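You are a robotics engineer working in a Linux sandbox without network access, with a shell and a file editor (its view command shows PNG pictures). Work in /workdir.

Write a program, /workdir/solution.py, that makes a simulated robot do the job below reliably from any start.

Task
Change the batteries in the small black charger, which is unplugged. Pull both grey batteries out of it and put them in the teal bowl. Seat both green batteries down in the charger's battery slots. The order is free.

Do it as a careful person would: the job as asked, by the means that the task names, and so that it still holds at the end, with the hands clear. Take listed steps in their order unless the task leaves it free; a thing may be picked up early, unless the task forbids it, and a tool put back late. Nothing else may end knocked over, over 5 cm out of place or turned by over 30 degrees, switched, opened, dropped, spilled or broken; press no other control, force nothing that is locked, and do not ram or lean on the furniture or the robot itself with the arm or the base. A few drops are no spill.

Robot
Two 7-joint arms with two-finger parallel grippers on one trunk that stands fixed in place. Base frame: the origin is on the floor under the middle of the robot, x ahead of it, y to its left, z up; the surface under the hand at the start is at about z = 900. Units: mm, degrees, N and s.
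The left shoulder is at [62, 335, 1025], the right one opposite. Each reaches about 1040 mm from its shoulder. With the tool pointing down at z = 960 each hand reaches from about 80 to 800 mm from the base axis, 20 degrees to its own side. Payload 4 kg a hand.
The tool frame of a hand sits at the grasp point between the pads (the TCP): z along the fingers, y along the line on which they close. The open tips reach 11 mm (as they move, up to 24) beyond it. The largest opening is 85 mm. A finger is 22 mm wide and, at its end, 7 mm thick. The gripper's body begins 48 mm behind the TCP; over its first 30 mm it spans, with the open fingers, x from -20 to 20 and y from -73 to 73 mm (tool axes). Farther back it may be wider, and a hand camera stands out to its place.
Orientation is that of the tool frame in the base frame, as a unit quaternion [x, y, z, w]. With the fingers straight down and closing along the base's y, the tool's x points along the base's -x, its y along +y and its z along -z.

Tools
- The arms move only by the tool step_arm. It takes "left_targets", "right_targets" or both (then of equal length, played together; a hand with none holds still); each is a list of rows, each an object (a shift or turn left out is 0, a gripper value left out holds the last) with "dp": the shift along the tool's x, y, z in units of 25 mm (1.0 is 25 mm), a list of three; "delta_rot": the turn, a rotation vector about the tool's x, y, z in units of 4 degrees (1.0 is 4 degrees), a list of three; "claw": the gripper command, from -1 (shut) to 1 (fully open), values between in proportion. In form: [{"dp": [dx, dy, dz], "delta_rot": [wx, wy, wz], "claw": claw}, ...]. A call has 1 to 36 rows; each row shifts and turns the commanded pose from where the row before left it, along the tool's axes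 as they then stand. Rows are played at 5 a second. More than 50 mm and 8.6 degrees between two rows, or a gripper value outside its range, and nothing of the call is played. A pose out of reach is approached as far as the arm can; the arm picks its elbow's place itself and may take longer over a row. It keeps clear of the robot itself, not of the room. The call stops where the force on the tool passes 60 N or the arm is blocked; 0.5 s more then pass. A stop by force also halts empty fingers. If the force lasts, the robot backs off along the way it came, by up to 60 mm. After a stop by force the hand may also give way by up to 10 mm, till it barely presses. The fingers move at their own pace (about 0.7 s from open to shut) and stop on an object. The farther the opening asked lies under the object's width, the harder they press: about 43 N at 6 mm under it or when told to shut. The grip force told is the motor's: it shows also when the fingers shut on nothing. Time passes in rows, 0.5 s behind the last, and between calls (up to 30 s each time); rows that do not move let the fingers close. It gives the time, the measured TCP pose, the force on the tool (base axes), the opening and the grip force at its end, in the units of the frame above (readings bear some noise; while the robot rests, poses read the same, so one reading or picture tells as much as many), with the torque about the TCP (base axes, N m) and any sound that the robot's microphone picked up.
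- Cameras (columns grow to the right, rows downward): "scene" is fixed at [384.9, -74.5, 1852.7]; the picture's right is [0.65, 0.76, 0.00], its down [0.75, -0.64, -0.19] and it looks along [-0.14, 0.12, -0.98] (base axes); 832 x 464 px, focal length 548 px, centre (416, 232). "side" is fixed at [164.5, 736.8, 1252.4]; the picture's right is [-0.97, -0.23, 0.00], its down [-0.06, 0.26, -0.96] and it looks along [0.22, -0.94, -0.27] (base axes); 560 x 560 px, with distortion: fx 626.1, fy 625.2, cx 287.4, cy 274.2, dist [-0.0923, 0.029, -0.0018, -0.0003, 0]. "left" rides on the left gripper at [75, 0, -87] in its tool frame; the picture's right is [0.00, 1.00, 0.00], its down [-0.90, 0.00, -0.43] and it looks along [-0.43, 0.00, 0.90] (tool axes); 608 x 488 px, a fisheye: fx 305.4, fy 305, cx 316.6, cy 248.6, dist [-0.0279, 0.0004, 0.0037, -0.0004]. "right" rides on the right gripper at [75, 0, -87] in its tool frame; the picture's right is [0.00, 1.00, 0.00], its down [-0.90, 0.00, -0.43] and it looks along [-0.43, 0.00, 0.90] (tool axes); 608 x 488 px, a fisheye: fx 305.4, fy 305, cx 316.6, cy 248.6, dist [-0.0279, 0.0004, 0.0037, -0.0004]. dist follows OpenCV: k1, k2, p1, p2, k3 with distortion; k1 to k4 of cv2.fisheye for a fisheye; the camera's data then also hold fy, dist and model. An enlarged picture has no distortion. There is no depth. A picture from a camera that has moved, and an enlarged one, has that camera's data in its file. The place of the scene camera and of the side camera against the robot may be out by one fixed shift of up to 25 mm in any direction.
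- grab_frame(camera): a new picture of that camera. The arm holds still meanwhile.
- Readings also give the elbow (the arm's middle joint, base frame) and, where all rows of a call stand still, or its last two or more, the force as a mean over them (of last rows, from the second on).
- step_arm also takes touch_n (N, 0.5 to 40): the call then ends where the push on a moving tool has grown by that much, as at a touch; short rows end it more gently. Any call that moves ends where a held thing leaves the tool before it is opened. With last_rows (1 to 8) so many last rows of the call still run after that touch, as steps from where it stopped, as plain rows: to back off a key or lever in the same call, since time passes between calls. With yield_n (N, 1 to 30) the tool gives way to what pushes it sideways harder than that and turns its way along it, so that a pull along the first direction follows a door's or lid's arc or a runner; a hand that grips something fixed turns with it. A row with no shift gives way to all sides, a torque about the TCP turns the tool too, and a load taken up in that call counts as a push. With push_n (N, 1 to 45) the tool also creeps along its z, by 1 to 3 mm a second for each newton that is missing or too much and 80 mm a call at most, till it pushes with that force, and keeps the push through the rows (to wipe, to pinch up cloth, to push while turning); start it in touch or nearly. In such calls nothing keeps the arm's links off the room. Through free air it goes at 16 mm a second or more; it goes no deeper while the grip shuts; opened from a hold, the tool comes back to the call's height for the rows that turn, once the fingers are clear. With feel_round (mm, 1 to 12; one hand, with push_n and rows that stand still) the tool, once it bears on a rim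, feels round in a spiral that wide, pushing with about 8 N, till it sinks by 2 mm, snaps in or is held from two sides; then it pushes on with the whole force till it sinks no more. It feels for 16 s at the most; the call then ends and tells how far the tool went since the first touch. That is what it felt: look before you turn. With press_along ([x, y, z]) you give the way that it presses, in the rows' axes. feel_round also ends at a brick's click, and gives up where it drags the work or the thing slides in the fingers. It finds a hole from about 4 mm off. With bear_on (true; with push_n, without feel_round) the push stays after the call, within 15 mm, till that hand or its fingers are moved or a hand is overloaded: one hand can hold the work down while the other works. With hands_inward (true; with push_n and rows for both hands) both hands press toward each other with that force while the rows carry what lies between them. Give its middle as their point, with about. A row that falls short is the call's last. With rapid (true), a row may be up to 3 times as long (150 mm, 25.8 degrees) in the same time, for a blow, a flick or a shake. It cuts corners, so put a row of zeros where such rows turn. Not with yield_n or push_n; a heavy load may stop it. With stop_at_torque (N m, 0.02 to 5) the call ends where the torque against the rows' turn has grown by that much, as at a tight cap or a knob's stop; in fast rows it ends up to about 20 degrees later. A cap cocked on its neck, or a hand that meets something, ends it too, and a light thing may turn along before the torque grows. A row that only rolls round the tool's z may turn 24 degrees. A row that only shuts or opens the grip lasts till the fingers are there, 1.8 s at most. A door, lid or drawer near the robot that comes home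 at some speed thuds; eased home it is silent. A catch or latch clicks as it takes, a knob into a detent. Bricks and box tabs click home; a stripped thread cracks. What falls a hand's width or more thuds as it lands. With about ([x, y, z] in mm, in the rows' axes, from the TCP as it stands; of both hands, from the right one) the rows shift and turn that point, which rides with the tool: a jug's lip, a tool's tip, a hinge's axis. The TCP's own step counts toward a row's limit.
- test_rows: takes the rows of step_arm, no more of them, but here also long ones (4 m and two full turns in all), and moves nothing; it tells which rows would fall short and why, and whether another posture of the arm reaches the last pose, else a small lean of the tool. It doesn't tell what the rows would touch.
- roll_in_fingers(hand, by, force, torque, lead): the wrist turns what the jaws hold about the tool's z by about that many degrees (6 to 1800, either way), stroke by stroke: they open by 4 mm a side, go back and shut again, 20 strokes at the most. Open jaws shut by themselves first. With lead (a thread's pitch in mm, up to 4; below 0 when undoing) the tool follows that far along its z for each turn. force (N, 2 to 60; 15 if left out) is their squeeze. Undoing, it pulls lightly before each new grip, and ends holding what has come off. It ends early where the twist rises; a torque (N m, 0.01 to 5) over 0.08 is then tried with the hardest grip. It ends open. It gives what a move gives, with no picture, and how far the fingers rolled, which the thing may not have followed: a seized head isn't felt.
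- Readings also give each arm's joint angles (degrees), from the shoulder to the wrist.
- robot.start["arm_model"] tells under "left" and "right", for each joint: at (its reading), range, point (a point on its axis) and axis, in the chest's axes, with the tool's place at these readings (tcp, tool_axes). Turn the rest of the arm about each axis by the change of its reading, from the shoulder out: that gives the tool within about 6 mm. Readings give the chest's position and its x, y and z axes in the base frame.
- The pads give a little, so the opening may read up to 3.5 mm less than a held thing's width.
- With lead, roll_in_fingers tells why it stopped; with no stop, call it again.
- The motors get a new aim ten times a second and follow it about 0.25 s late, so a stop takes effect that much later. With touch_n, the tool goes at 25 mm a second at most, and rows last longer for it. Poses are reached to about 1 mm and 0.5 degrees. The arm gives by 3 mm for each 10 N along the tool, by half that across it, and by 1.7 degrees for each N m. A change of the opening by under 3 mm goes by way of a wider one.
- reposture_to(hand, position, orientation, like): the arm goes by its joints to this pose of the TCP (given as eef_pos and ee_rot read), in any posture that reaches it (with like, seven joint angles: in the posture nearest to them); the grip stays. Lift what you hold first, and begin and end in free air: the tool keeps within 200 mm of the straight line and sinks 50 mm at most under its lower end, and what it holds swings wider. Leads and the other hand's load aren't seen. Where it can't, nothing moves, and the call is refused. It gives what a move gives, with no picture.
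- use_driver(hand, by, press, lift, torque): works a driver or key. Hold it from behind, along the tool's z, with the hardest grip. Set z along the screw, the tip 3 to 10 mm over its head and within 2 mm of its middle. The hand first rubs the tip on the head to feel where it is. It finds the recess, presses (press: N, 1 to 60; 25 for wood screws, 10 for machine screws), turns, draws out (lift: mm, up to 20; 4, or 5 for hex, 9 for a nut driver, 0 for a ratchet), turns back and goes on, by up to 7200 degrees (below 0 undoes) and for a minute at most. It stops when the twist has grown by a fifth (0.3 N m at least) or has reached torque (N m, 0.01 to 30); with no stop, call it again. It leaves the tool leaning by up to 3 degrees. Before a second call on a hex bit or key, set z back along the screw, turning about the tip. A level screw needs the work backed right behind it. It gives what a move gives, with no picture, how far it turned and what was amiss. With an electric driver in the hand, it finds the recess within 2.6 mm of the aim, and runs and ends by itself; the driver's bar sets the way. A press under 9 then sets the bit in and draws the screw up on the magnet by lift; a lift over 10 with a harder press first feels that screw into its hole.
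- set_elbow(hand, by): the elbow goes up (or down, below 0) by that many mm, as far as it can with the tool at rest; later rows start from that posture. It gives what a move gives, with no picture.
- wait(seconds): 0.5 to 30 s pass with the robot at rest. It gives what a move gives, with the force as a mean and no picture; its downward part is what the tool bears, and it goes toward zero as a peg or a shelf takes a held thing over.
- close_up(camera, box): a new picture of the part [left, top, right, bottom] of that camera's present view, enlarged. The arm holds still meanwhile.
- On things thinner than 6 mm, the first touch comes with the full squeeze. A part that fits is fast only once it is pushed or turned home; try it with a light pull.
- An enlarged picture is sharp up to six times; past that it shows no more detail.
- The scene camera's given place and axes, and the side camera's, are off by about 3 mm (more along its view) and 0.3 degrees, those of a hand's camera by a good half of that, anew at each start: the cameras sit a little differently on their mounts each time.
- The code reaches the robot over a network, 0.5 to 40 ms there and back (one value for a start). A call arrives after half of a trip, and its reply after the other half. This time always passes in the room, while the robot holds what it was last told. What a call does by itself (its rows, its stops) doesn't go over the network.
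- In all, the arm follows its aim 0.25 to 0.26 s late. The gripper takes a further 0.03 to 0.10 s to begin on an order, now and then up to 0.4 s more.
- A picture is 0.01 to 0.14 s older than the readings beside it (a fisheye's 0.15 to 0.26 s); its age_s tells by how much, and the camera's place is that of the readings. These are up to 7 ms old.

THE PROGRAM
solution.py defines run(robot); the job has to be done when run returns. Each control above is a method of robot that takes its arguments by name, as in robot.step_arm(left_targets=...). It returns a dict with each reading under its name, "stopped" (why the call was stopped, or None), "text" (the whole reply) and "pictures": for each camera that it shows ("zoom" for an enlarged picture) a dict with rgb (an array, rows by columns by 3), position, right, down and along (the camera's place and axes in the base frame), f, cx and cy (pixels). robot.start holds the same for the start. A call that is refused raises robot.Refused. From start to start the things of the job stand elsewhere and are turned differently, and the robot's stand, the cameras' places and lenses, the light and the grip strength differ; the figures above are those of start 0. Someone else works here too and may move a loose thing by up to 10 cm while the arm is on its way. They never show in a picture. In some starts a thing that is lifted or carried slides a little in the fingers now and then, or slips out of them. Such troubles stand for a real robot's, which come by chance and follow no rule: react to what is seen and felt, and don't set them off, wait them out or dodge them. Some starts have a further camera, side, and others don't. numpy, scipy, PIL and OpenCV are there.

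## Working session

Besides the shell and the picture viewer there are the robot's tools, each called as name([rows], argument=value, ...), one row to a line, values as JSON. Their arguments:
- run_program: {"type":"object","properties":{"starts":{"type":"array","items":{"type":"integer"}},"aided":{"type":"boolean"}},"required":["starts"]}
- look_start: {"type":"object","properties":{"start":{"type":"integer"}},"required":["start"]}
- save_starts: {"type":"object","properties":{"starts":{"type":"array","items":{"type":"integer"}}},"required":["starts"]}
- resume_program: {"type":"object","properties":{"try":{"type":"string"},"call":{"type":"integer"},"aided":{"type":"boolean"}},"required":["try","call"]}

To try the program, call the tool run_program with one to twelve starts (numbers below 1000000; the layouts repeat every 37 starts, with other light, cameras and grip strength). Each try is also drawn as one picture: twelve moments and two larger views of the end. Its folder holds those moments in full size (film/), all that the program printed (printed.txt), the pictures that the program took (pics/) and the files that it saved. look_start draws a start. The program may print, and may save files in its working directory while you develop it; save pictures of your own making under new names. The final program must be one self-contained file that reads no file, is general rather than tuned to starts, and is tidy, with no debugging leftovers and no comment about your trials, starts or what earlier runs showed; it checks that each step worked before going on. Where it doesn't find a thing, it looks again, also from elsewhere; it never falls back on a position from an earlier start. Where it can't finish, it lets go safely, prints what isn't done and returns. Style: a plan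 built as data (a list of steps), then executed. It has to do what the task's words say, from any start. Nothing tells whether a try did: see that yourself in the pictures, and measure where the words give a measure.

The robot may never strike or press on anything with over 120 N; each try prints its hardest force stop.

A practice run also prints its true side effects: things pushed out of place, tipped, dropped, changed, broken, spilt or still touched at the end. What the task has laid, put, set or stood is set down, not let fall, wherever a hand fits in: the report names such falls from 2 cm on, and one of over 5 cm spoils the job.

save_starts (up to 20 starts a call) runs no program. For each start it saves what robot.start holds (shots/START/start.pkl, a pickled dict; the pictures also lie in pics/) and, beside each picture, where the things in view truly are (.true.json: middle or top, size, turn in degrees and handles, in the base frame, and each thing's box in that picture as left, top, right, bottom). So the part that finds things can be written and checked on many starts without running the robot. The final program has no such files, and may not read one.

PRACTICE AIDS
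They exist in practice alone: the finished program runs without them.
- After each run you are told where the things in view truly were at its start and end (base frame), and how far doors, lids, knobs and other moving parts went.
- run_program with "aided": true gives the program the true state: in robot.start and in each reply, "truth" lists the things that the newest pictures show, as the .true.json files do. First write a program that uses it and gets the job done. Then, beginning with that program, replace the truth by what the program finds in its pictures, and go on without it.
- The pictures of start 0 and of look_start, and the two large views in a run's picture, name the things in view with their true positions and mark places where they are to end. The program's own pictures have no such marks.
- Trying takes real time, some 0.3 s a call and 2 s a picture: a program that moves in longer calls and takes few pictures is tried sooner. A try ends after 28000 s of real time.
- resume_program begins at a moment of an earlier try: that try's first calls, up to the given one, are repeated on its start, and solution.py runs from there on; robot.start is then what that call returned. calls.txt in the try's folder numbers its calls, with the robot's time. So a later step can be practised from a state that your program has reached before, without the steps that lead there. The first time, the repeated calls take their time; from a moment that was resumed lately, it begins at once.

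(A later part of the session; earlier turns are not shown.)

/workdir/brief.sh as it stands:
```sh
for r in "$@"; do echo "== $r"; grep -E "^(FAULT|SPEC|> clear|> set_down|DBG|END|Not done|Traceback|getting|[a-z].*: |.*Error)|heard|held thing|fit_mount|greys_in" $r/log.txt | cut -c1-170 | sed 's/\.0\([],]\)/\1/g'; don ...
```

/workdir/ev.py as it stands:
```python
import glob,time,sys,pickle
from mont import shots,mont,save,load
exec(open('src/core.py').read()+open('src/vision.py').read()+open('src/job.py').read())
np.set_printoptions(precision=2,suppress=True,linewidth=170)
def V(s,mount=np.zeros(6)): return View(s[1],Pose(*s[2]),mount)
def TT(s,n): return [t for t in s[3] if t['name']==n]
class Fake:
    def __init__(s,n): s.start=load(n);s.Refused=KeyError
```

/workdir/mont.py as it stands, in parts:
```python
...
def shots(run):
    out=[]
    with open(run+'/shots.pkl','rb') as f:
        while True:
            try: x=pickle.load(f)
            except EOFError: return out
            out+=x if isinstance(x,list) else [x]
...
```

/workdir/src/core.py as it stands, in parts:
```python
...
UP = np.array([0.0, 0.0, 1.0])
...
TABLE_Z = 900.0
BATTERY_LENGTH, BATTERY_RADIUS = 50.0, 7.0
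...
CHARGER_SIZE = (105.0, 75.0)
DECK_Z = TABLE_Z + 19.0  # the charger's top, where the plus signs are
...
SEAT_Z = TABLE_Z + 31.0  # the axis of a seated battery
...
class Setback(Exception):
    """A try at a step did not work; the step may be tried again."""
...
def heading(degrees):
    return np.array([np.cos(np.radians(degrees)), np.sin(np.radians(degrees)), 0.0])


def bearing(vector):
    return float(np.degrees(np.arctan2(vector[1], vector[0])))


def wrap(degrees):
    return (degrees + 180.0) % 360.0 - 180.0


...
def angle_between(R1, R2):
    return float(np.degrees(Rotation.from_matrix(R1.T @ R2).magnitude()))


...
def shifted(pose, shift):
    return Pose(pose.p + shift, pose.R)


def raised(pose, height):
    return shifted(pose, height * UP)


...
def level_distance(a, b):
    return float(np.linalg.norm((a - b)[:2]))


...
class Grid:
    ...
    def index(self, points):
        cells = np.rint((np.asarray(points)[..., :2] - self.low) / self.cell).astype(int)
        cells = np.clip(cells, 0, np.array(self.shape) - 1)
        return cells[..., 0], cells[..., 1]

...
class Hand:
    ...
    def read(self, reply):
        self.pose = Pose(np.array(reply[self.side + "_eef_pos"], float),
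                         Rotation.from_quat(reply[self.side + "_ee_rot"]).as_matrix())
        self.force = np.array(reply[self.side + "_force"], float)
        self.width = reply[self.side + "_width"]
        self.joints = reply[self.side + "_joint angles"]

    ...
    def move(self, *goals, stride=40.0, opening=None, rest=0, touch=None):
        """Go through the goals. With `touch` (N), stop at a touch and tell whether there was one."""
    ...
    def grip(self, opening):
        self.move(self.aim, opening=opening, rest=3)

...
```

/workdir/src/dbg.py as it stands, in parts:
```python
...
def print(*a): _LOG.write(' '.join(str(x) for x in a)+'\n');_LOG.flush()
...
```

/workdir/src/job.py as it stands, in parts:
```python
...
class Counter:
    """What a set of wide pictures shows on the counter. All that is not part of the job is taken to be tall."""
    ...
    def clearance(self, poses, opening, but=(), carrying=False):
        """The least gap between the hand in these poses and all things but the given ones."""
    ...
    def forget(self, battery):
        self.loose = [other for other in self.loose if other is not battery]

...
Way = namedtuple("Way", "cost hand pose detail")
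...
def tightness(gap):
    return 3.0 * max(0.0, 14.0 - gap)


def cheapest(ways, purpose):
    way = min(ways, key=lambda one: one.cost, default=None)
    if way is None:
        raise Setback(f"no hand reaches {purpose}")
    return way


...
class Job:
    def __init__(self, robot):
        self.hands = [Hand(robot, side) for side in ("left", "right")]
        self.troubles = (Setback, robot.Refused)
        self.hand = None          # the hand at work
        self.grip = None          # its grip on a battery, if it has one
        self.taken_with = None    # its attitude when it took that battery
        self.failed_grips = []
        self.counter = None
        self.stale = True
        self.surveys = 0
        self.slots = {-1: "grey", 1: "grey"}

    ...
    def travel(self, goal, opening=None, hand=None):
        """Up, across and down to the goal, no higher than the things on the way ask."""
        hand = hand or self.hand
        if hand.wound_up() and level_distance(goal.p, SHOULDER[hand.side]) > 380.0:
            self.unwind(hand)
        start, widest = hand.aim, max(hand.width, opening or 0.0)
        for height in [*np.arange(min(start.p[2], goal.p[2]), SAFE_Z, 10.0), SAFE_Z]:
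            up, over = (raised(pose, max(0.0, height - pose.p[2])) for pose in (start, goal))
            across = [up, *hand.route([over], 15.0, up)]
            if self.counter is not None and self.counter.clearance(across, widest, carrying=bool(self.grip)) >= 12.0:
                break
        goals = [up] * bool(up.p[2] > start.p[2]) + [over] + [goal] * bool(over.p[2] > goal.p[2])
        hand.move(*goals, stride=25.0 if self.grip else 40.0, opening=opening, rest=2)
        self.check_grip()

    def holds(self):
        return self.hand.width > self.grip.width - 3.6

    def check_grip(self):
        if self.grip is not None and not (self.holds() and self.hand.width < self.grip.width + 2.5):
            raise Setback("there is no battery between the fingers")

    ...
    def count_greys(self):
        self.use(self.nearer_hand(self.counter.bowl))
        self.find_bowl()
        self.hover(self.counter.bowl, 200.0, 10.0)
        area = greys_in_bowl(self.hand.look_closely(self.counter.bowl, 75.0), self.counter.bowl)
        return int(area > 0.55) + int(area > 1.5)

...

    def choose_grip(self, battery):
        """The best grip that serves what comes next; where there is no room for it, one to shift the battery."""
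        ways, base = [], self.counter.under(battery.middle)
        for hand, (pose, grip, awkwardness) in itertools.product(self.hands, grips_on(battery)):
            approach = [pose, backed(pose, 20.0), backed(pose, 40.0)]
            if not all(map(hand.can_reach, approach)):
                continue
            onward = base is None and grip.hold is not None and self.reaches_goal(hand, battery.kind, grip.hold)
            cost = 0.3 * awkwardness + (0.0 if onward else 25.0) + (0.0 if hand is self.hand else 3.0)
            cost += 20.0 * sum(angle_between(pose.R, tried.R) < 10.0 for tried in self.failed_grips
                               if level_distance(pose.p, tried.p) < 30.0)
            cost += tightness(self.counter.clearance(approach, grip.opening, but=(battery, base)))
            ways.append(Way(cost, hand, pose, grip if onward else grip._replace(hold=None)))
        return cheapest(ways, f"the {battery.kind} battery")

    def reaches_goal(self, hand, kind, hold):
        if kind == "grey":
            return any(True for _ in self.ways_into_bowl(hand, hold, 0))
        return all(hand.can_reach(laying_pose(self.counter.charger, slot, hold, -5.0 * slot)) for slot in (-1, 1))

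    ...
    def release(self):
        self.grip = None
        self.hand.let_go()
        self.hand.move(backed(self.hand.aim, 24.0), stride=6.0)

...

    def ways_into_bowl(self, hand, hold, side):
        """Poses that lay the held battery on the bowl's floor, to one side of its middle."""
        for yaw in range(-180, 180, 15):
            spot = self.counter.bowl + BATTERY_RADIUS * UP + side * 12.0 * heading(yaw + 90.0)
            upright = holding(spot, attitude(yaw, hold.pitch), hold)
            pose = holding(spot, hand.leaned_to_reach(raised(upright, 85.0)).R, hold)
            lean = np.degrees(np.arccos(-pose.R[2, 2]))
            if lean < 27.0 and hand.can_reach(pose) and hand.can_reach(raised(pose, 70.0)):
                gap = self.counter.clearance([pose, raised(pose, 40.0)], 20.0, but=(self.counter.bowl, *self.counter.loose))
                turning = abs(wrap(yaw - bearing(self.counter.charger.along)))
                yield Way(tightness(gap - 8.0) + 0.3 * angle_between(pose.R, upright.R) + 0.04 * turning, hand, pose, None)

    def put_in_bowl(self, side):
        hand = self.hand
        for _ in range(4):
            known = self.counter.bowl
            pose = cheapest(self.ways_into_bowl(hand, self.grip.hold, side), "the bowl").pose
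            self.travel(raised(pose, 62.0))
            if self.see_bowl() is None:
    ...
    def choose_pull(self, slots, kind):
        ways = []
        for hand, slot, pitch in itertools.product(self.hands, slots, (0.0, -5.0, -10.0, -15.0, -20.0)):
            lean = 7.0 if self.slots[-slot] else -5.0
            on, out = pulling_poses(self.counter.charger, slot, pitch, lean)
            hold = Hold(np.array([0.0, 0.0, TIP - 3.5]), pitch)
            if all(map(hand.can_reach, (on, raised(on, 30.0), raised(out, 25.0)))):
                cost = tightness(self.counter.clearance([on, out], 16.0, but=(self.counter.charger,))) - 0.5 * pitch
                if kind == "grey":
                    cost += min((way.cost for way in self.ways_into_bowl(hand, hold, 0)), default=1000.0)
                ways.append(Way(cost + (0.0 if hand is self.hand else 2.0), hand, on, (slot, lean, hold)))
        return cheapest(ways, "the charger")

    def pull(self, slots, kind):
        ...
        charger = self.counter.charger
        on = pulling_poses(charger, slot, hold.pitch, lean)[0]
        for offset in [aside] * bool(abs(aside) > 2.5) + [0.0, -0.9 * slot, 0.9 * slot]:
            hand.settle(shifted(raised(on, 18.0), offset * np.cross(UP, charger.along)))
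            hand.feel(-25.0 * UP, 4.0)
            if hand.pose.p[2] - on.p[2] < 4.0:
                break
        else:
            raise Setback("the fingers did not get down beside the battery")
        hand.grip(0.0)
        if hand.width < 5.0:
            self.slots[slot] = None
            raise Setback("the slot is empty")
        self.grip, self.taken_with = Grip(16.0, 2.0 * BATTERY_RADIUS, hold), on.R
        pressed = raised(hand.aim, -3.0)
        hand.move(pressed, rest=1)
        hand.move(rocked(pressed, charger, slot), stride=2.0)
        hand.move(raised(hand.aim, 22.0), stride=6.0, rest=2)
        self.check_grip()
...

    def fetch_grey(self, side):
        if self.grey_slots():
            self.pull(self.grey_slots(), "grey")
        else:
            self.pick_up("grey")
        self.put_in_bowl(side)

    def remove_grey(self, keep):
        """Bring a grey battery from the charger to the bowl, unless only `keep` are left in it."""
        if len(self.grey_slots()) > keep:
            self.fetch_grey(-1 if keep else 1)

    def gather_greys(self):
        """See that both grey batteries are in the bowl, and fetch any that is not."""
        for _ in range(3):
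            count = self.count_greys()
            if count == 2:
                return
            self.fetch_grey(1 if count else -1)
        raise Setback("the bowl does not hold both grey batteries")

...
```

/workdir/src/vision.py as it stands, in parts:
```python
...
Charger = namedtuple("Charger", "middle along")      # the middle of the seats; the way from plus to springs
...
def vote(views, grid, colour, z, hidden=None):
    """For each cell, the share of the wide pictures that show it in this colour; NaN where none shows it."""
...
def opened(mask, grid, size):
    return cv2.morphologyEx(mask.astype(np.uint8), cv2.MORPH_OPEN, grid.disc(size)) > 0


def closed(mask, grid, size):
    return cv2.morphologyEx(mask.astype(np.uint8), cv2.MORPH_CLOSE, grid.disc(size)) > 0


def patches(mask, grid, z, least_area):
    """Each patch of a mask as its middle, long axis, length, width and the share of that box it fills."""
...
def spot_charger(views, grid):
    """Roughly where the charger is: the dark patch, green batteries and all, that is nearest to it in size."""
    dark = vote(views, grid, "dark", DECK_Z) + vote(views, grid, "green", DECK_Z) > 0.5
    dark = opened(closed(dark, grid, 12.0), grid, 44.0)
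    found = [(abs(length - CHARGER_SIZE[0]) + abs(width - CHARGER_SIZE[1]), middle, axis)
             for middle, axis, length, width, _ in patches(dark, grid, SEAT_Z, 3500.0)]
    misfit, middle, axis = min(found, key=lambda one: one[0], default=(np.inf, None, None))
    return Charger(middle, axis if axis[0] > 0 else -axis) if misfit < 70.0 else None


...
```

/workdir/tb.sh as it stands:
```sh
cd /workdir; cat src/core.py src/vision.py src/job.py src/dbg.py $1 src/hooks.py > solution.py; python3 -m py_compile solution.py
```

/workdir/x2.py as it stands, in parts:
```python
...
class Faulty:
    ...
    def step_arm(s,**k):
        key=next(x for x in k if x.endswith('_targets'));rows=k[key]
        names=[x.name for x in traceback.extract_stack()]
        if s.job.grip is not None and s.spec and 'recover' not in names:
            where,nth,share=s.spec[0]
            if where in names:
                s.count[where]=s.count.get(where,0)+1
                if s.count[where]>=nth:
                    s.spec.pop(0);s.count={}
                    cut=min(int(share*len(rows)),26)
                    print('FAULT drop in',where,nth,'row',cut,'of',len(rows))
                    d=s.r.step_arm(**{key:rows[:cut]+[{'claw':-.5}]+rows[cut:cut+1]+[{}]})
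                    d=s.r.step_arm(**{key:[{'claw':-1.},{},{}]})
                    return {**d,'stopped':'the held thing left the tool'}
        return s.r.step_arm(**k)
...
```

View /workdir/v/a.png

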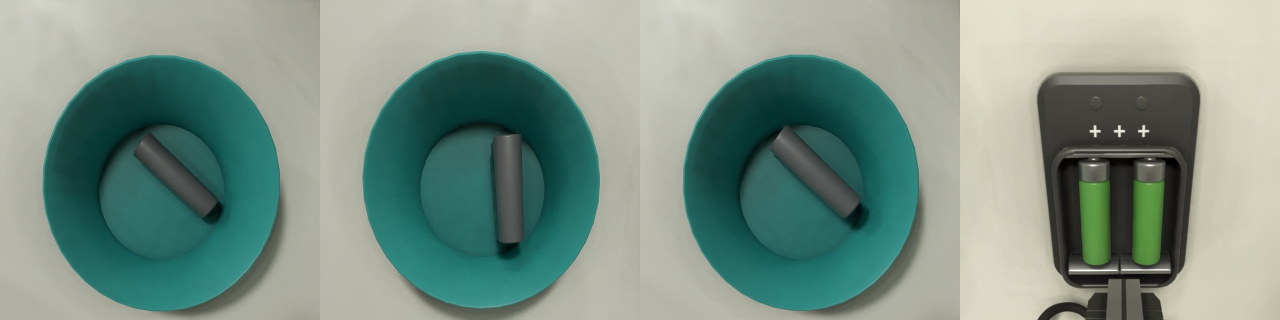

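```bash
cd /workdir; python3 - <<'EOF'
p='src/job.py';s=open(p).read()
def rep(a,b):
    global s
    assert s.count(a)==1,(s.count(a),a)
    s=s.replace(a,b)
rep('''    def ways_into_bowl(self, hand, hold, side):
        """Poses that lay the held battery on the bowl's floor, to one side of its middle."""
        for yaw in range(-180, 180, 15):
            spot = self.counter.bowl + BATTERY_RADIUS * UP + side * 12.0 * heading(yaw + 90.0)
''','''    def ways_into_bowl(self, hand, hold):
        """Poses that lay the held battery on the bowl's floor, to a side of its middle that is still free."""
        bowl = self.counter.bowl
        for yaw, across in itertools.product(range(-180, 180, 15), (-90.0, 90.0)):
            side = heading(yaw + across)
            spot = bowl + BATTERY_RADIUS * UP + 12.0 * side
''')
rep('''                gap = self.counter.clearance([pose, raised(pose, 40.0)], 20.0, but=(self.counter.bowl, *self.counter.loose))
                turning = abs(wrap(yaw - bearing(self.counter.charger.along)))
                yield Way(tightness(gap - 8.0) + 0.3 * angle_between(pose.R, upright.R) + 0.04 * turning, hand, pose, None)

    def put_in_bowl(self, side):
        hand = self.hand
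        for _ in range(4):
            known = self.counter.bowl
            pose = cheapest(self.ways_into_bowl(hand, self.grip.hold, side), "the bowl").pose
''','''                gap = self.counter.clearance([pose, raised(pose, 40.0)], 20.0, but=(bowl, *self.counter.loose))
                turning = abs(wrap(yaw - bearing(self.counter.charger.along)))
                cost = tightness(gap - 8.0) + 0.3 * angle_between(pose.R, upright.R) + 0.04 * turning
                yield Way(cost + 45.0 * (side @ self.taken_side), hand, pose, side)

    def put_in_bowl(self):
        hand = self.hand
        for _ in range(4):
            known = self.counter.bowl
            _, _, pose, side = cheapest(self.ways_into_bowl(hand, self.grip.hold), "the bowl")
''')
rep('''        self.check_grip()
        self.release()
        hand.move(raised(hand.aim, 30.0))
''','''        self.check_grip()
        self.taken_side = side
        self.release()
        hand.move(raised(hand.aim, 30.0))
''')
s=s.replace("self.ways_into_bowl(hand, hold, 0)","self.ways_into_bowl(hand, hold)")
rep('''        self.failed_grips = []
''','''        self.failed_grips = []
        self.taken_side = np.zeros(3)  # the way from the bowl's middle to the battery last laid in it
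''')
rep("def fetch_grey(self, side):","def fetch_grey(self):")
rep("self.put_in_bowl(side)","self.put_in_bowl()")
rep("self.fetch_grey(-1 if keep else 1)","self.fetch_grey()")
rep('''            count = self.count_greys()
            if count == 2:
                return
            self.fetch_grey(1 if count else -1)
''','''            if self.count_greys() == 2:
                return
            self.fetch_grey()
''')
open(p,'w').write(s)
EOF
F='s/yaw-\?0\.[0-9] //; s/  */ /g; s/, /,/g; s/ F\[[^]]*\]//; s/lean\[ */[/; s/\.0\([],]\)/\1/g; s/ J\[[^]]*\]//'
grep -B12 "charger is not where" runs/027_start96/log.txt | sed "$F" | cut -c1-150; echo; grep -A1 "FAULT drop in pull" runs/027_start97/log.txt | sed "$F" | cut -c1-150;  grep -B16 -m1 "did not get down" runs/027_start97/log.txt | sed "$F" | cut -c1-150; grep  "battery_in (grey" runs/027_start97/log.txt
```

```text
 #149 t234.9 l n18 [350.1,-149,965.6] yaw44.7 [0.1 0.1] w26.1 | Sl0.0 Sr0.0 ch(580,-20,916)y-89t0
 shot 52 take see_battery
> see_battery (green,[345.34,-154.56,907],[-0.71,-0.7,0])
 #151 t236.0 l n2 [351.2,-148.8,965.7] yaw44.7 [0.1 0.1] w26.1 
 #152 t238.4 l n9 [351.5,-147.9,926.8] yaw44.7 [0.1 0.1] w26.1 
 #153 t239.9 l n4 [351.7,-148.1,927.9] yaw44.7 [0.1 0.1] w13.5 | gr(345,-154,907)y-45t76
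 #154 t241.4 l n5 [351.7,-147.9,952.2] yaw44.7 [0.1 0.1] w13.5 | gr(345,-154,931)y-45t76
 #155 t244.2 l n11 [234,-82.4,1005.7] yaw-8.4 [-2.1 -14.8] w13.5 | gr(231,-82,983)y-145t77
 shot 53 fill_slot lay_in
> see_charger ([228.39,-94.37,931],[0.99,-0.15,-0])
 #157 t246.1 l n5 [248.7,-96.5,1046.9] yaw-8.4 [-0.1 0.2] w13.5 | gr(240,-95,1026)y-97t76
 shot 54 lay_in find_charger
seat a green battery in the left slot: the charger is not where it was

FAULT drop in pull 3 row 6 of 6
 #39 t64.4 r n8 [582.3,52.2,975.5] yaw3.6 [-24.5 -15.6] w21.1 | Sl0.0 sp(582,37,935)y83t46
> clear_charger {-1: 'grey',1: 'grey'}
> choose_pull Way(2.6,right,[588. 14.3 951.3],y-0,(-1,7.00,([0,0,20.5],0.00)))
 #61 t100.7 l n17 [268.4,419.4,1149.3] yaw50.2 [-0.2 0.1] w0.2 
 #62 t104.9 r n18 [609.4,28.5,996.9] [0.3 -0. ] w0.2 | Sl0.0 Sr1.0 ch(580,30,916)y-90t0
 shot 24 pull face_charger
> see_charger ([588.33,29.76,931],[1,-0.01,0])
> battery_in (grey,[590.66,16.5,931],[-1,-0,0])
 #64 t107.1 r n4 [589.6,14.8,969.3] [7.1 -0.2] w16.2 
 shot 25 pull see_charger
> see_charger ([588.03,29.67,931],[1,-0.01,0])
 #66 t108.4 r n2 [588,15.6,968.4] [7.1 -0.2] w16.2 
 #67 t110.8 r n14 [587.5,15.1,957] [7.1 -0.2] w16.2 TOUCH | sp(583,40,935)y81t46
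 #68 t111.9 r n3 [588.1,15.6,969.9] [7.1 -0.2] w16.2 
 #69 t114.4 r n14 [588.5,16.5,956.7] [7.1 -0.2] w16.2 TOUCH | sp(584,41,935)y81t46
 #70 t115.5 r n3 [588,14.1,969.4] [7. 0.2] w16.2 
 #71 t118.2 r n14 [587.7,14.8,956.2] [7. 0.2] w16.2 TOUCH 
pull the first grey battery out and put it in the bowl: the fingers did not get down beside the battery
> battery_in (grey,[589.09, 41.88, 931.0],[-1.0, -0.0, 0.0])
> battery_in (grey,[590.66, 16.5, 931.0],[-1.0, -0.0, 0.0])
> battery_in (grey,[590.22, 16.86, 931.0],[-1.0, 0.01, 0.0])
> battery_in (grey,[589.62, 16.94, 931.0],[-1.0, 0.01, 0.0])
> battery_in (grey,[588.34, 43.43, 931.0],[-1.0, 0.03, 0.0])
```

```bash
cd /workdir; cat > t31.py <<'EOF'
from ev import *
grid=Counter.GRID
for r in sys.argv[1:]:
    A=shots(r);S=[s for s in A if 'survey' in s[0]]
    for k in range(0,min(len(S)-7,32),8):
        views=[V(s) for s in S[k:k+8]]
        dark = vote(views, grid, "dark", DECK_Z) + vote(views, grid, "green", DECK_Z) > 0.5
        dark = opened(closed(dark, grid, 12.0), grid, 44.0)
        bare=vote(views,grid,'bare',TABLE_Z)>.5
        out=[]
        for m,ax,l,w,f in patches(dark,grid,SEAT_Z,3500.):
            ring=m+95*np.array([heading(a) for a in range(0,360,10)])
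            mis=abs(l-105)+abs(w-75)
            if mis<110: out.append((round(mis),int(m[0]),int(m[1]),round(float(bare[grid.index(ring)].mean()),2)))
        print(r[5:],k,sorted(out),flush=True)
EOF
timeout 570 python3 -W ignore t31.py runs/027_* runs/026_* runs/025_* runs/024_* > v/t31.txt; awk '{print}' v/t31.txt | sed 's/start//; s/), (/)(/g; s/, /,/g' | cut -c1-110
```

```text
027_93 0 [(9,582,30,0.86)]
027_93 8 [(7,581,29,0.86)(53,243,48,0.36)]
027_93 16 [(24,585,28,0.83)]
027_93 24 [(8,581,29,0.83)]
027_94 0 [(23,633,30,0.94)]
027_94 8 [(9,629,34,0.83)(56,214,393,0.0)]
027_94 16 [(27,633,31,0.89)(94,278,336,0.31)]
027_96 0 [(14,581,-22,0.78)(61,248,-143,0.42)]
027_96 8 [(9,577,-25,0.78)(27,230,54,0.36)(30,207,-287,0.31)(79,217,-447,0.39)]
027_96 16 [(22,582,-22,0.75)(47,237,-101,0.36)]
027_96 24 [(12,580,-22,0.78)]
027_97 0 [(8,583,28,0.92)]
027_97 8 [(8,583,29,0.94)(63,214,390,0.25)(82,242,47,0.33)]
027_97 16 [(26,588,26,0.89)(56,193,-279,0.22)(66,193,-435,0.36)]
026_90 0 [(10,582,27,0.92)(106,215,445,0.25)]
026_90 8 [(7,584,26,0.92)(33,254,514,0.36)(59,211,399,0.25)(84,242,43,0.33)]
026_90 16 [(23,583,25,0.89)(48,195,-428,0.36)]
026_93 0 [(9,582,30,0.86)]
026_93 8 [(7,582,27,0.83)(20,242,33,0.36)]
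026_93 16 [(30,588,29,0.86)]
026_93 24 [(9,578,29,0.89)]
026_94 0 [(23,634,31,0.92)]
026_94 8 [(10,629,33,0.89)(61,219,388,0.0)]
026_94 16 [(15,628,33,0.86)(95,279,338,0.33)]
026_94 24 [(21,632,34,0.86)]
026_96 0 [(14,581,-21,0.78)(48,226,580,0.39)(61,249,-142,0.42)]
026_96 8 [(8,580,-21,0.81)]
026_96 16 [(16,578,-21,0.75)(23,228,-95,0.36)]
026_96 24 [(13,578,-21,0.75)]
025_100 0 [(12,582,32,0.92)]
025_118 0 [(5,533,29,0.86)]
025_90 0 [(10,583,27,0.92)(30,206,392,0.25)(36,222,502,0.31)]
025_93 0 [(10,582,30,0.86)]
025_94 0 [(23,634,31,0.89)]
025_96 0 [(11,581,-21,0.78)]
025_97 0 [(9,583,28,0.92)]
025_99 0 [(9,583,27,0.94)]
024_67 0 [(6,534,79,0.89)]
024_81 0 [(7,531,28,0.94)]
024_82 0 [(12,632,28,0.92)]
024_86 0 [(17,631,80,0.92)]
024_87 0 [(9,581,30,0.81)]
024_88 0 [(9,581,-16,0.86)]
024_89 0 [(7,531,30,0.92)]
024_91 0 [(7,532,31,0.86)]
```

```bash
cd /workdir; python3 - <<'EOF'
p='src/vision.py';s=open(p).read()
def rep(a,b):
    global s
    assert s.count(a)==1,(s.count(a),a)
    s=s.replace(a,b)
rep('''    """Roughly where the charger is: the dark patch, green batteries and all, that is nearest to it in size."""
''','''    """Roughly where the charger is: a dark patch of its size, green batteries and all, with bare counter round it."""
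    def misfit(patch):
        middle, _, length, width, _ = patch
        ring = middle + 95.0 * np.array([heading(degrees) for degrees in range(0, 360, 10)])
        return abs(length - CHARGER_SIZE[0]) + abs(width - CHARGER_SIZE[1]) + 150.0 * np.mean(~bare[grid.index(ring)])

    bare = vote(views, grid, "bare", TABLE_Z) > 0.5
''')
rep('''    dark = opened(closed(dark, grid, 12.0), grid, 44.0)
    found = [(abs(length - CHARGER_SIZE[0]) + abs(width - CHARGER_SIZE[1]), middle, axis)
             for middle, axis, length, width, _ in patches(dark, grid, SEAT_Z, 3500.0)]
    misfit, middle, axis = min(found, key=lambda one: one[0], default=(np.inf, None, None))
    return Charger(middle, axis if axis[0] > 0 else -axis) if misfit < 70.0 else None
''','''    best = min(patches(opened(closed(dark, grid, 12.0), grid, 44.0), grid, SEAT_Z, 3500.0), key=misfit, default=None)
    if best is None or misfit(best) > 115.0:
        return None
    middle, axis = best[:2]
    return Charger(middle, axis if axis[0] > 0 else -axis)
''')
open(p,'w').write(s)
p='src/job.py';s=open(p).read()
rep('''    def choose_grip(self, battery):''','''    def failures_with(self, pose):
        return sum(level_distance(pose.p, tried.p) < 30.0 and angle_between(pose.R, tried.R) < 10.0
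                   for tried in self.failed_grips)

    def choose_grip(self, battery):''')
rep('''            cost += 20.0 * sum(angle_between(pose.R, tried.R) < 10.0 for tried in self.failed_grips
                               if level_distance(pose.p, tried.p) < 30.0)
''','''            cost += 20.0 * self.failures_with(pose)
''')
rep('''                ways.append(Way(cost + (0.0 if hand is self.hand else 2.0), hand, on, (slot, lean, hold)))
''','''                cost += 5.0 * self.failures_with(on) + (0.0 if hand is self.hand else 2.0)
                ways.append(Way(cost, hand, on, (slot, lean, hold)))
''')
rep('''        else:
            raise Setback("the fingers did not get down beside the battery")
''','''        else:
            self.failed_grips.append(on)
            raise Setback("the fingers did not get down beside the battery")
''')
open(p,'w').write(s)
EOF
cat > t32.py <<'EOF'
from ev import *
for r in sys.argv[1:]:
    A=shots(r);S=[s for s in A if 'survey' in s[0]]
    for k in range(0,min(len(S)-7,24),8):
        c=spot_charger([V(s,s[4]) for s in S[k:k+8]],Counter.GRID)
        print(r[5:].replace('start',''),k,c and c.middle[:2].round().astype(int).tolist(),end='; ',flush=True)
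EOF
timeout 500 python3 -W ignore t32.py runs/027_* runs/026_start9[36] runs/021_* runs/020_* runs/019_* runs/015_*
cat > x3.py <<'EOF'

# fault injection: shifts the believed place of a thing, as if somebody had moved it
_plain=run
def run(robot):
    rng=np.random.default_rng(int(abs(sum(robot.start['left_eef_pos']))*10))
    plan=[['pull','charger',1],['put_in_bowl','bowl',1],['put_in_bowl','bowl',2],['find_battery','green',1],['take','green',2],['lay_in','charger',1],['press_home','charger',2],['pull','charger',2]]
    plan=[plan[i] for i in rng.permutation(len(plan))[:4]];print('SPEC',plan)
    def hook(name):
        f=getattr(Job,name);n=[0]
        def w(s,*a,**k):
            n[0]+=1
            for where,thing,nth in plan:
                if where==name and nth==n[0]:
                    d=heading(rng.uniform(0,360))*rng.choice([15,40,70,100]);c=s.counter
                    print('FAULT shift',where,thing,d.round())
                    if thing=='charger': c.charger=c.charger._replace(middle=c.charger.middle+d)
                    elif thing=='bowl': c.bowl=c.bowl+d
                    elif where=='take':
                        b,way=a;b2=b._replace(middle=b.middle+d);c.forget(b);c.loose.insert(0,b2);a=(b2,way._replace(pose=shifted(way.pose,d)))
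                    else: c.loose[0]=c.loose[0]._replace(middle=c.loose[0].middle+d)
            return f(s,*a,**k)
        setattr(Job,name,w)
    for name in {p[0] for p in plan}: hook(name)
    _plain(robot)
EOF
sh tb.sh x3.py
```

```text
027_93 0 [583, 30]; 027_93 8 [581, 30]; 027_93 16 [584, 30]; 027_94 0 [634, 31]; 027_94 8 [631, 32]; 027_94 16 [632, 29]; 027_96 0 [581, -23]; 027_96 8 [577, -25]; 027_96 16 [582, -22]; 027_97 0 [583, 28]; 027_97 8 [583, 30]; 027_97 16 [584, 29]; 026_93 0 [582, 30]; 026_93 8 [583, 29]; 026_93 16 [589, 32]; 026_96 0 [581, -22]; 026_96 8 [579, -22]; 026_96 16 [578, -21]; 021_42 0 [531, 30]; 021_50 0 [582, 31]; 021_54 0 [533, 30]; 021_55 0 [631, 31]; 021_58 0 [580, 29]; 021_70 0 [633, 81]; 021_71 0 [633, -24]; 021_74 0 [583, 28]; 020_39 0 [581, 30]; 020_42 0 [531, 30]; 020_43 0 [634, 29]; 020_46 0 [533, 29]; 020_47 0 [583, 32]; 020_48 0 [533, 29]; 019_41 0 [534, 31]; 019_41 8 [534, 27]; 019_41 16 [531, 27]; 019_44 0 [533, 27]; 019_66 0 [582, -19]; 019_77 0 [581, 80]; Traceback (most recent call last):
  File "/workdir/t32.py", line 5, in <module>
    c=spot_charger([V(s,s[4]) for s in S[k:k+8]],Counter.GRID)
                        ~^^^
IndexError: tuple index out of range
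```

run_program(starts=[81,86,88,99], aided=true)

```text
start 81: the program ran to its end; ended at 285 s after 164 calls; force stops 0; side effects: none; picture: runs/028_start81/film.png
truly, at the start (base frame, mm): spent battery middle [537.0, 18.0, 932.0], turned 90.0 degrees; teal baby bowl middle [347.0, -69.0, 921.0], turned 128.0 degrees; spent battery middle [536.0, 42.0, 932.0], turned 90.0 degrees; rechargeable battery middle [324.0, 322.0, 907.0], turned 90.0 degrees; battery charger bay top [537.0, 30.0, 921.0], turned -90.0 degrees; rechargeable battery middle [558.0, 136.0, 907.0], turned 90.0 degrees; iron heat dial middle [590.0, 285.0, 979.0], turned to 0.0 degrees (shut 0.0, open 270.0); iron middle [590.0, 300.0, 976.0], turned -90.0 degrees; empty drink can middle [350.0, -270.0, 957.0], turned 90.0 degrees; battery charger right contact spring middle [565.0, 17.0, 928.0], slid to 0.9 (shut 0.0, open 4.0); battery charger middle [530.0, 30.0, 916.0], turned -90.0 degrees; battery charger left contact spring middle [565.0, 43.0, 928.0], slid to 0.9 (shut 0.0, open 4.0); face flannel middle [553.0, 499.0, 901.0]; battery charger cord middle [624.0, 14.0, 922.0]; nappy unit top drawer middle [442.0, 254.0, 758.0], slid to 0.0 (shut 0.0, open 400.0); can crusher lever middle [538.0, -450.0, 1153.0], turned to 50.0 degrees (shut -8.0, open 50.0)
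truly, at the end (base frame, mm): spent battery middle [345.0, -86.0, 911.0], turned 91.0 degrees; teal baby bowl middle [347.0, -69.0, 921.0], turned 128.0 degrees; spent battery middle [346.0, -57.0, 911.0], turned 90.0 degrees; rechargeable battery middle [533.0, 41.0, 931.0], turned -89.0 degrees; battery charger bay top [534.0, 29.0, 921.0], turned -89.0 degrees; rechargeable battery middle [534.0, 16.0, 931.0], turned -89.0 degrees; empty drink can middle [350.0, -270.0, 957.0], turned 90.0 degrees; can crusher lever middle [538.0, -450.0, 1153.0], turned to 50.0 degrees (shut -8.0, open 50.0); face flannel middle [553.0, 499.0, 901.0]; iron heat dial middle [590.0, 285.0, 979.0], turned to 0.0 degrees (shut 0.0, open 270.0); iron middle [590.0, 300.0, 976.0], turned -90.0 degrees; dog unit drawer middle [441.0, -321.0, 756.0], slid to 0.0 (shut 0.0, open 400.0)
truly, parts that move: iron heat dial turns from 0 (shut) to 270 (open) degrees: 0 at the start, 0 to 0 on the way, 0 at the end; battery charger right contact spring slides from 0 (shut) to 4 (open) mm: 0.9 at the start, -0 to 1.4 on the way, 1.4 at the end; battery charger left contact spring slides from 0 (shut) to 4 (open) mm: 0.9 at the start, -0 to 1.4 on the way, 1.4 at the end; nappy unit top drawer slides from 0 (shut) to 400 (open) mm: 0 at the start, 0 to 0 on the way, 0 at the end; can crusher lever turns from -8 (shut) to 50 (open) degrees: 50 at the start, 50 to 50 on the way, 50 at the end; dog unit drawer slides from 0 (shut) to 400 (open) mm: 0 at the start, 0 to 0 on the way, 0 at the end; nappy unit second drawer slides from 0 (shut) to 400 (open) mm: 0 at the start, 0 to 0 on the way, 0 at the end

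start 86: the program ran to its end; ended at 262 s after 158 calls; force stops 0; side effects: none; picture: runs/028_start86/film.png
truly, at the start (base frame, mm): spent battery middle [637.0, 68.0, 932.0], turned 90.0 degrees; teal baby bowl middle [412.0, -88.0, 921.0], turned 89.0 degrees; spent battery middle [637.0, 92.0, 932.0], turned 90.0 degrees; rechargeable battery middle [369.0, 279.0, 907.0], turned 90.0 degrees; battery charger bay top [637.0, 80.0, 921.0], turned -90.0 degrees; rechargeable battery middle [484.0, 62.0, 907.0], turned 90.0 degrees; empty drink can middle [450.0, -220.0, 957.0], turned 90.0 degrees; can crusher lever middle [638.0, -400.0, 1153.0], turned to 50.0 degrees (shut -8.0, open 50.0); battery charger middle [630.0, 80.0, 916.0], turned -90.0 degrees; battery charger left contact spring middle [665.0, 93.0, 928.0], slid to 0.9 (shut 0.0, open 4.0); battery charger right contact spring middle [665.0, 67.0, 928.0], slid to 0.9 (shut 0.0, open 4.0); iron heat dial middle [690.0, 335.0, 979.0], turned to 0.0 degrees (shut 0.0, open 270.0)
truly, at the end (base frame, mm): spent battery middle [409.0, -104.0, 911.0], turned 90.0 degrees; teal baby bowl middle [412.0, -88.0, 921.0], turned 89.0 degrees; spent battery middle [409.0, -79.0, 911.0], turned 91.0 degrees; rechargeable battery middle [636.0, 64.0, 931.0], turned -89.0 degrees; battery charger bay top [636.0, 76.0, 921.0], turned -89.0 degrees; rechargeable battery middle [636.0, 89.0, 931.0], turned -89.0 degrees; empty drink can middle [450.0, -220.0, 957.0], turned 90.0 degrees; can crusher lever middle [638.0, -400.0, 1153.0], turned to 50.0 degrees (shut -8.0, open 50.0)
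truly, parts that move: can crusher lever turns from -8 (shut) to 50 (open) degrees: 50 at the start, 50 to 50 on the way, 50 at the end; battery charger left contact spring slides from 0 (shut) to 4 (open) mm: 0.9 at the start, -0 to 1.4 on the way, 1.4 at the end; battery charger right contact spring slides from 0 (shut) to 4 (open) mm: 0.9 at the start, -0 to 1.4 on the way, 1.4 at the end; iron heat dial turns from 0 (shut) to 270 (open) degrees: 0 at the start, 0 to 0 on the way, 0 at the end; nappy unit top drawer slides from 0 (shut) to 400 (open) mm: 0 at the start, 0 to 0 on the way, 0 at the end; dog unit drawer slides from 0 (shut) to 400 (open) mm: 0 at the start, 0 to 0 on the way, 0 at the end

start 88: the program ran to its end; ended at 225 s after 133 calls; force stops 0; side effects: none; picture: runs/028_start88/film.png
truly, at the start (base frame, mm): spent battery middle [587.0, -32.0, 932.0], turned 90.0 degrees; teal baby bowl middle [388.0, -117.0, 921.0], turned -73.0 degrees; spent battery middle [587.0, -8.0, 932.0], turned 90.0 degrees; rechargeable battery middle [362.0, 50.0, 907.0], turned 90.0 degrees; battery charger bay top [587.0, -20.0, 921.0], turned -90.0 degrees; rechargeable battery middle [505.0, -81.0, 907.0], turned 90.0 degrees; iron heat dial middle [640.0, 235.0, 979.0], turned to 0.0 degrees (shut 0.0, open 270.0); iron middle [640.0, 250.0, 976.0], turned -90.0 degrees; empty drink can middle [400.0, -320.0, 957.0], turned 90.0 degrees; battery charger left contact spring middle [615.0, -7.0, 928.0], slid to 0.9 (shut 0.0, open 4.0); battery charger middle [580.0, -20.0, 916.0], turned -90.0 degrees; battery charger right contact spring middle [615.0, -33.0, 928.0], slid to 0.9 (shut 0.0, open 4.0); nappy unit top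 drawer middle [492.0, 204.0, 758.0], slid to 0.0 (shut 0.0, open 400.0); battery charger cord middle [674.0, -36.0, 922.0]; face flannel middle [604.0, 449.0, 901.0]; can crusher lever middle [588.0, -500.0, 1153.0], turned to 50.0 degrees (shut -8.0, open 50.0)
truly, at the end (base frame, mm): spent battery middle [386.0, -134.0, 911.0], turned 88.0 degrees; teal baby bowl middle [388.0, -117.0, 921.0], turned -73.0 degrees; spent battery middle [385.0, -106.0, 911.0], turned 90.0 degrees; rechargeable battery middle [580.0, -33.0, 931.0], turned -90.0 degrees; battery charger bay top [581.0, -21.0, 921.0], turned -90.0 degrees; rechargeable battery middle [580.0, -8.0, 931.0], turned -90.0 degrees; empty drink can middle [400.0, -320.0, 957.0], turned 90.0 degrees; can crusher lever middle [588.0, -500.0, 1153.0], turned to 50.0 degrees (shut -8.0, open 50.0); hand brush middle [360.0, 810.0, 939.0], turned -90.0 degrees; face flannel middle [604.0, 449.0, 901.0]; iron heat dial middle [640.0, 235.0, 979.0], turned to 0.0 degrees (shut 0.0, open 270.0)
truly, parts that move: iron heat dial turns from 0 (shut) to 270 (open) degrees: 0 at the start, 0 to 0 on the way, 0 at the end; battery charger left contact spring slides from 0 (shut) to 4 (open) mm: 0.9 at the start, -0 to 1.4 on the way, 1.3 at the end; battery charger right contact spring slides from 0 (shut) to 4 (open) mm: 0.9 at the start, -0 to 1.4 on the way, 1.4 at the end; nappy unit top drawer slides from 0 (shut) to 400 (open) mm: 0 at the start, 0 to 0 on the way, 0 at the end; can crusher lever turns from -8 (shut) to 50 (open) degrees: 50 at the start, 50 to 50 on the way, 50 at the end; dog unit drawer slides from 0 (shut) to 400 (open) mm: 0 at the start, 0 to 0 on the way, 0 at the end; nappy unit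 second drawer slides from 0 (shut) to 400 (open) mm: 0 at the start, 0 to 0 on the way, 0 at the end

start 99: the program ran to its end; ended at 263 s after 154 calls; force stops 0; side effects: none; picture: runs/028_start99/film.png
truly, at the start (base frame, mm): spent battery middle [587.0, 18.0, 932.0], turned 90.0 degrees; teal baby bowl middle [553.0, -191.0, 921.0], turned -139.0 degrees; spent battery middle [587.0, 42.0, 932.0], turned 90.0 degrees; rechargeable battery middle [447.0, 315.0, 907.0], turned 90.0 degrees; battery charger bay top [587.0, 30.0, 921.0], turned -90.0 degrees; rechargeable battery middle [361.0, 26.0, 907.0], turned 90.0 degrees; empty drink can middle [400.0, -270.0, 957.0], turned 90.0 degrees; iron heat dial middle [640.0, 285.0, 979.0], turned to 0.0 degrees (shut 0.0, open 270.0); battery charger right contact spring middle [615.0, 17.0, 928.0], slid to 0.9 (shut 0.0, open 4.0); battery charger middle [580.0, 30.0, 916.0], turned -90.0 degrees; battery charger left contact spring middle [615.0, 43.0, 928.0], slid to 0.9 (shut 0.0, open 4.0); iron middle [640.0, 300.0, 976.0], turned -90.0 degrees; battery charger cord middle [674.0, 14.0, 922.0]; can crusher lever middle [588.0, -450.0, 1153.0], turned to 50.0 degrees (shut -8.0, open 50.0); battery charger plug middle [760.0, 30.0, 921.0], turned -90.0 degrees; face flannel middle [604.0, 499.0, 901.0]
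truly, at the end (base frame, mm): spent battery middle [549.0, -201.0, 911.0], turned 75.0 degrees; teal baby bowl middle [553.0, -191.0, 921.0], turned -139.0 degrees; spent battery middle [552.0, -171.0, 911.0], turned 90.0 degrees; rechargeable battery middle [584.0, 40.0, 931.0], turned -90.0 degrees; battery charger bay top [584.0, 27.0, 921.0], turned -90.0 degrees; rechargeable battery middle [584.0, 16.0, 931.0], turned -90.0 degrees; empty drink can middle [400.0, -270.0, 957.0], turned 90.0 degrees; can crusher lever middle [588.0, -450.0, 1153.0], turned to 50.0 degrees (shut -8.0, open 50.0); face flannel middle [604.0, 499.0, 901.0]; iron heat dial middle [640.0, 285.0, 979.0], turned to 0.0 degrees (shut 0.0, open 270.0)
truly, parts that move: iron heat dial turns from 0 (shut) to 270 (open) degrees: 0 at the start, 0 to 0 on the way, 0 at the end; battery charger right contact spring slides from 0 (shut) to 4 (open) mm: 0.9 at the start, -0 to 1.4 on the way, 1.4 at the end; battery charger left contact spring slides from 0 (shut) to 4 (open) mm: 0.9 at the start, -0 to 1.4 on the way, 1.4 at the end; can crusher lever turns from -8 (shut) to 50 (open) degrees: 50 at the start, 50 to 50 on the way, 50 at the end; nappy unit top drawer slides from 0 (shut) to 400 (open) mm: 0 at the start, 0 to 0 on the way, 0 at the end; dog unit drawer slides from 0 (shut) to 400 (open) mm: 0 at the start, 0 to 0 on the way, 0 at the end; nappy unit second drawer slides from 0 (shut) to 400 (open) mm: 0 at the start, 0 to 0 on the way, 0 at the end
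```

```bash
cd /workdir; sh brief.sh runs/028_* | grep -v -E "fit_mount|SPEC|greys_in" | cut -c1-120; python3 - <<'EOF'
s=open('x2.py').read()
s=s[:s.index('SPECS=')]+'''def run(robot):
    rng=np.random.default_rng(int(abs(sum(robot.start['left_eef_pos']))*10)+SALT)
    G=[('pull',3,rng.uniform(.2,1)),('put_in_bowl',1,rng.uniform(.1,.6)),('put_in_bowl',1,rng.uniform(.3,1)),('put_in_bowl',3,rng.uniform(.1,.9)),('pull',6,1.)]
    N=[('take',1,1.),('lay_in',1,rng.uniform(.2,.9)),('lay_in',1,1.),('lay_in',2,rng.uniform(.3,1)),('lay_in',5,rng.uniform(.5,1)),('lay_in',6,rng.uniform(.5,1))]
    spec=[G[rng.integers(len(G))],N[rng.integers(len(N))]]
    print('SPEC',spec)
    _plain(Faulty(robot,spec))
SALT=1
'''
s=s.replace("d=s.r.step_arm(**{key:[{'claw':-1.},{},{}]})","d=s.r.step_arm(**{key:[{'dp':[0,0,-.6]},{'claw':-1.},{},{}]})")
open('x4.py','w').write(s)
EOF
sh tb.sh x4.py
```

```text
== runs/028_start81
FAULT shift put_in_bowl bowl [-42.  91.   0.]
FAULT shift pull charger [ 68. -18.   0.]
> set_down [396, 112, 907]
FAULT shift take green [13.  7.  0.]
seat a green battery in the left slot: the green battery has moved
FAULT shift press_home charger [-96. -28.   0.]
END calls 164 shots 48 cpu 46 t 285.4
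== runs/028_start86
FAULT shift pull charger [68. 73.  0.]
FAULT shift put_in_bowl bowl [  2. -15.   0.]
FAULT shift find_battery green [ 13. -38.   0.]
FAULT shift take green [96. 26.  0.]
seat a green battery in the right slot: the green battery has moved
END calls 158 shots 47 cpu 39 t 262.2
== runs/028_start88
FAULT shift pull charger [12.  9.  0.]
FAULT shift put_in_bowl bowl [-70. -71.   0.]
FAULT shift put_in_bowl bowl [-12. -38.   0.]
FAULT shift lay_in charger [23. 33.  0.]
END calls 133 shots 40 cpu 36 t 225.4
== runs/028_start99
FAULT shift pull charger [ 19. -98.   0.]
FAULT shift put_in_bowl bowl [-89. -45.   0.]
FAULT shift find_battery green [17. 98.  0.]
FAULT shift take green [17. 36.  0.]
seat a green battery in the right slot: the green battery has moved
END calls 154 shots 46 cpu 40 t 263.1
```

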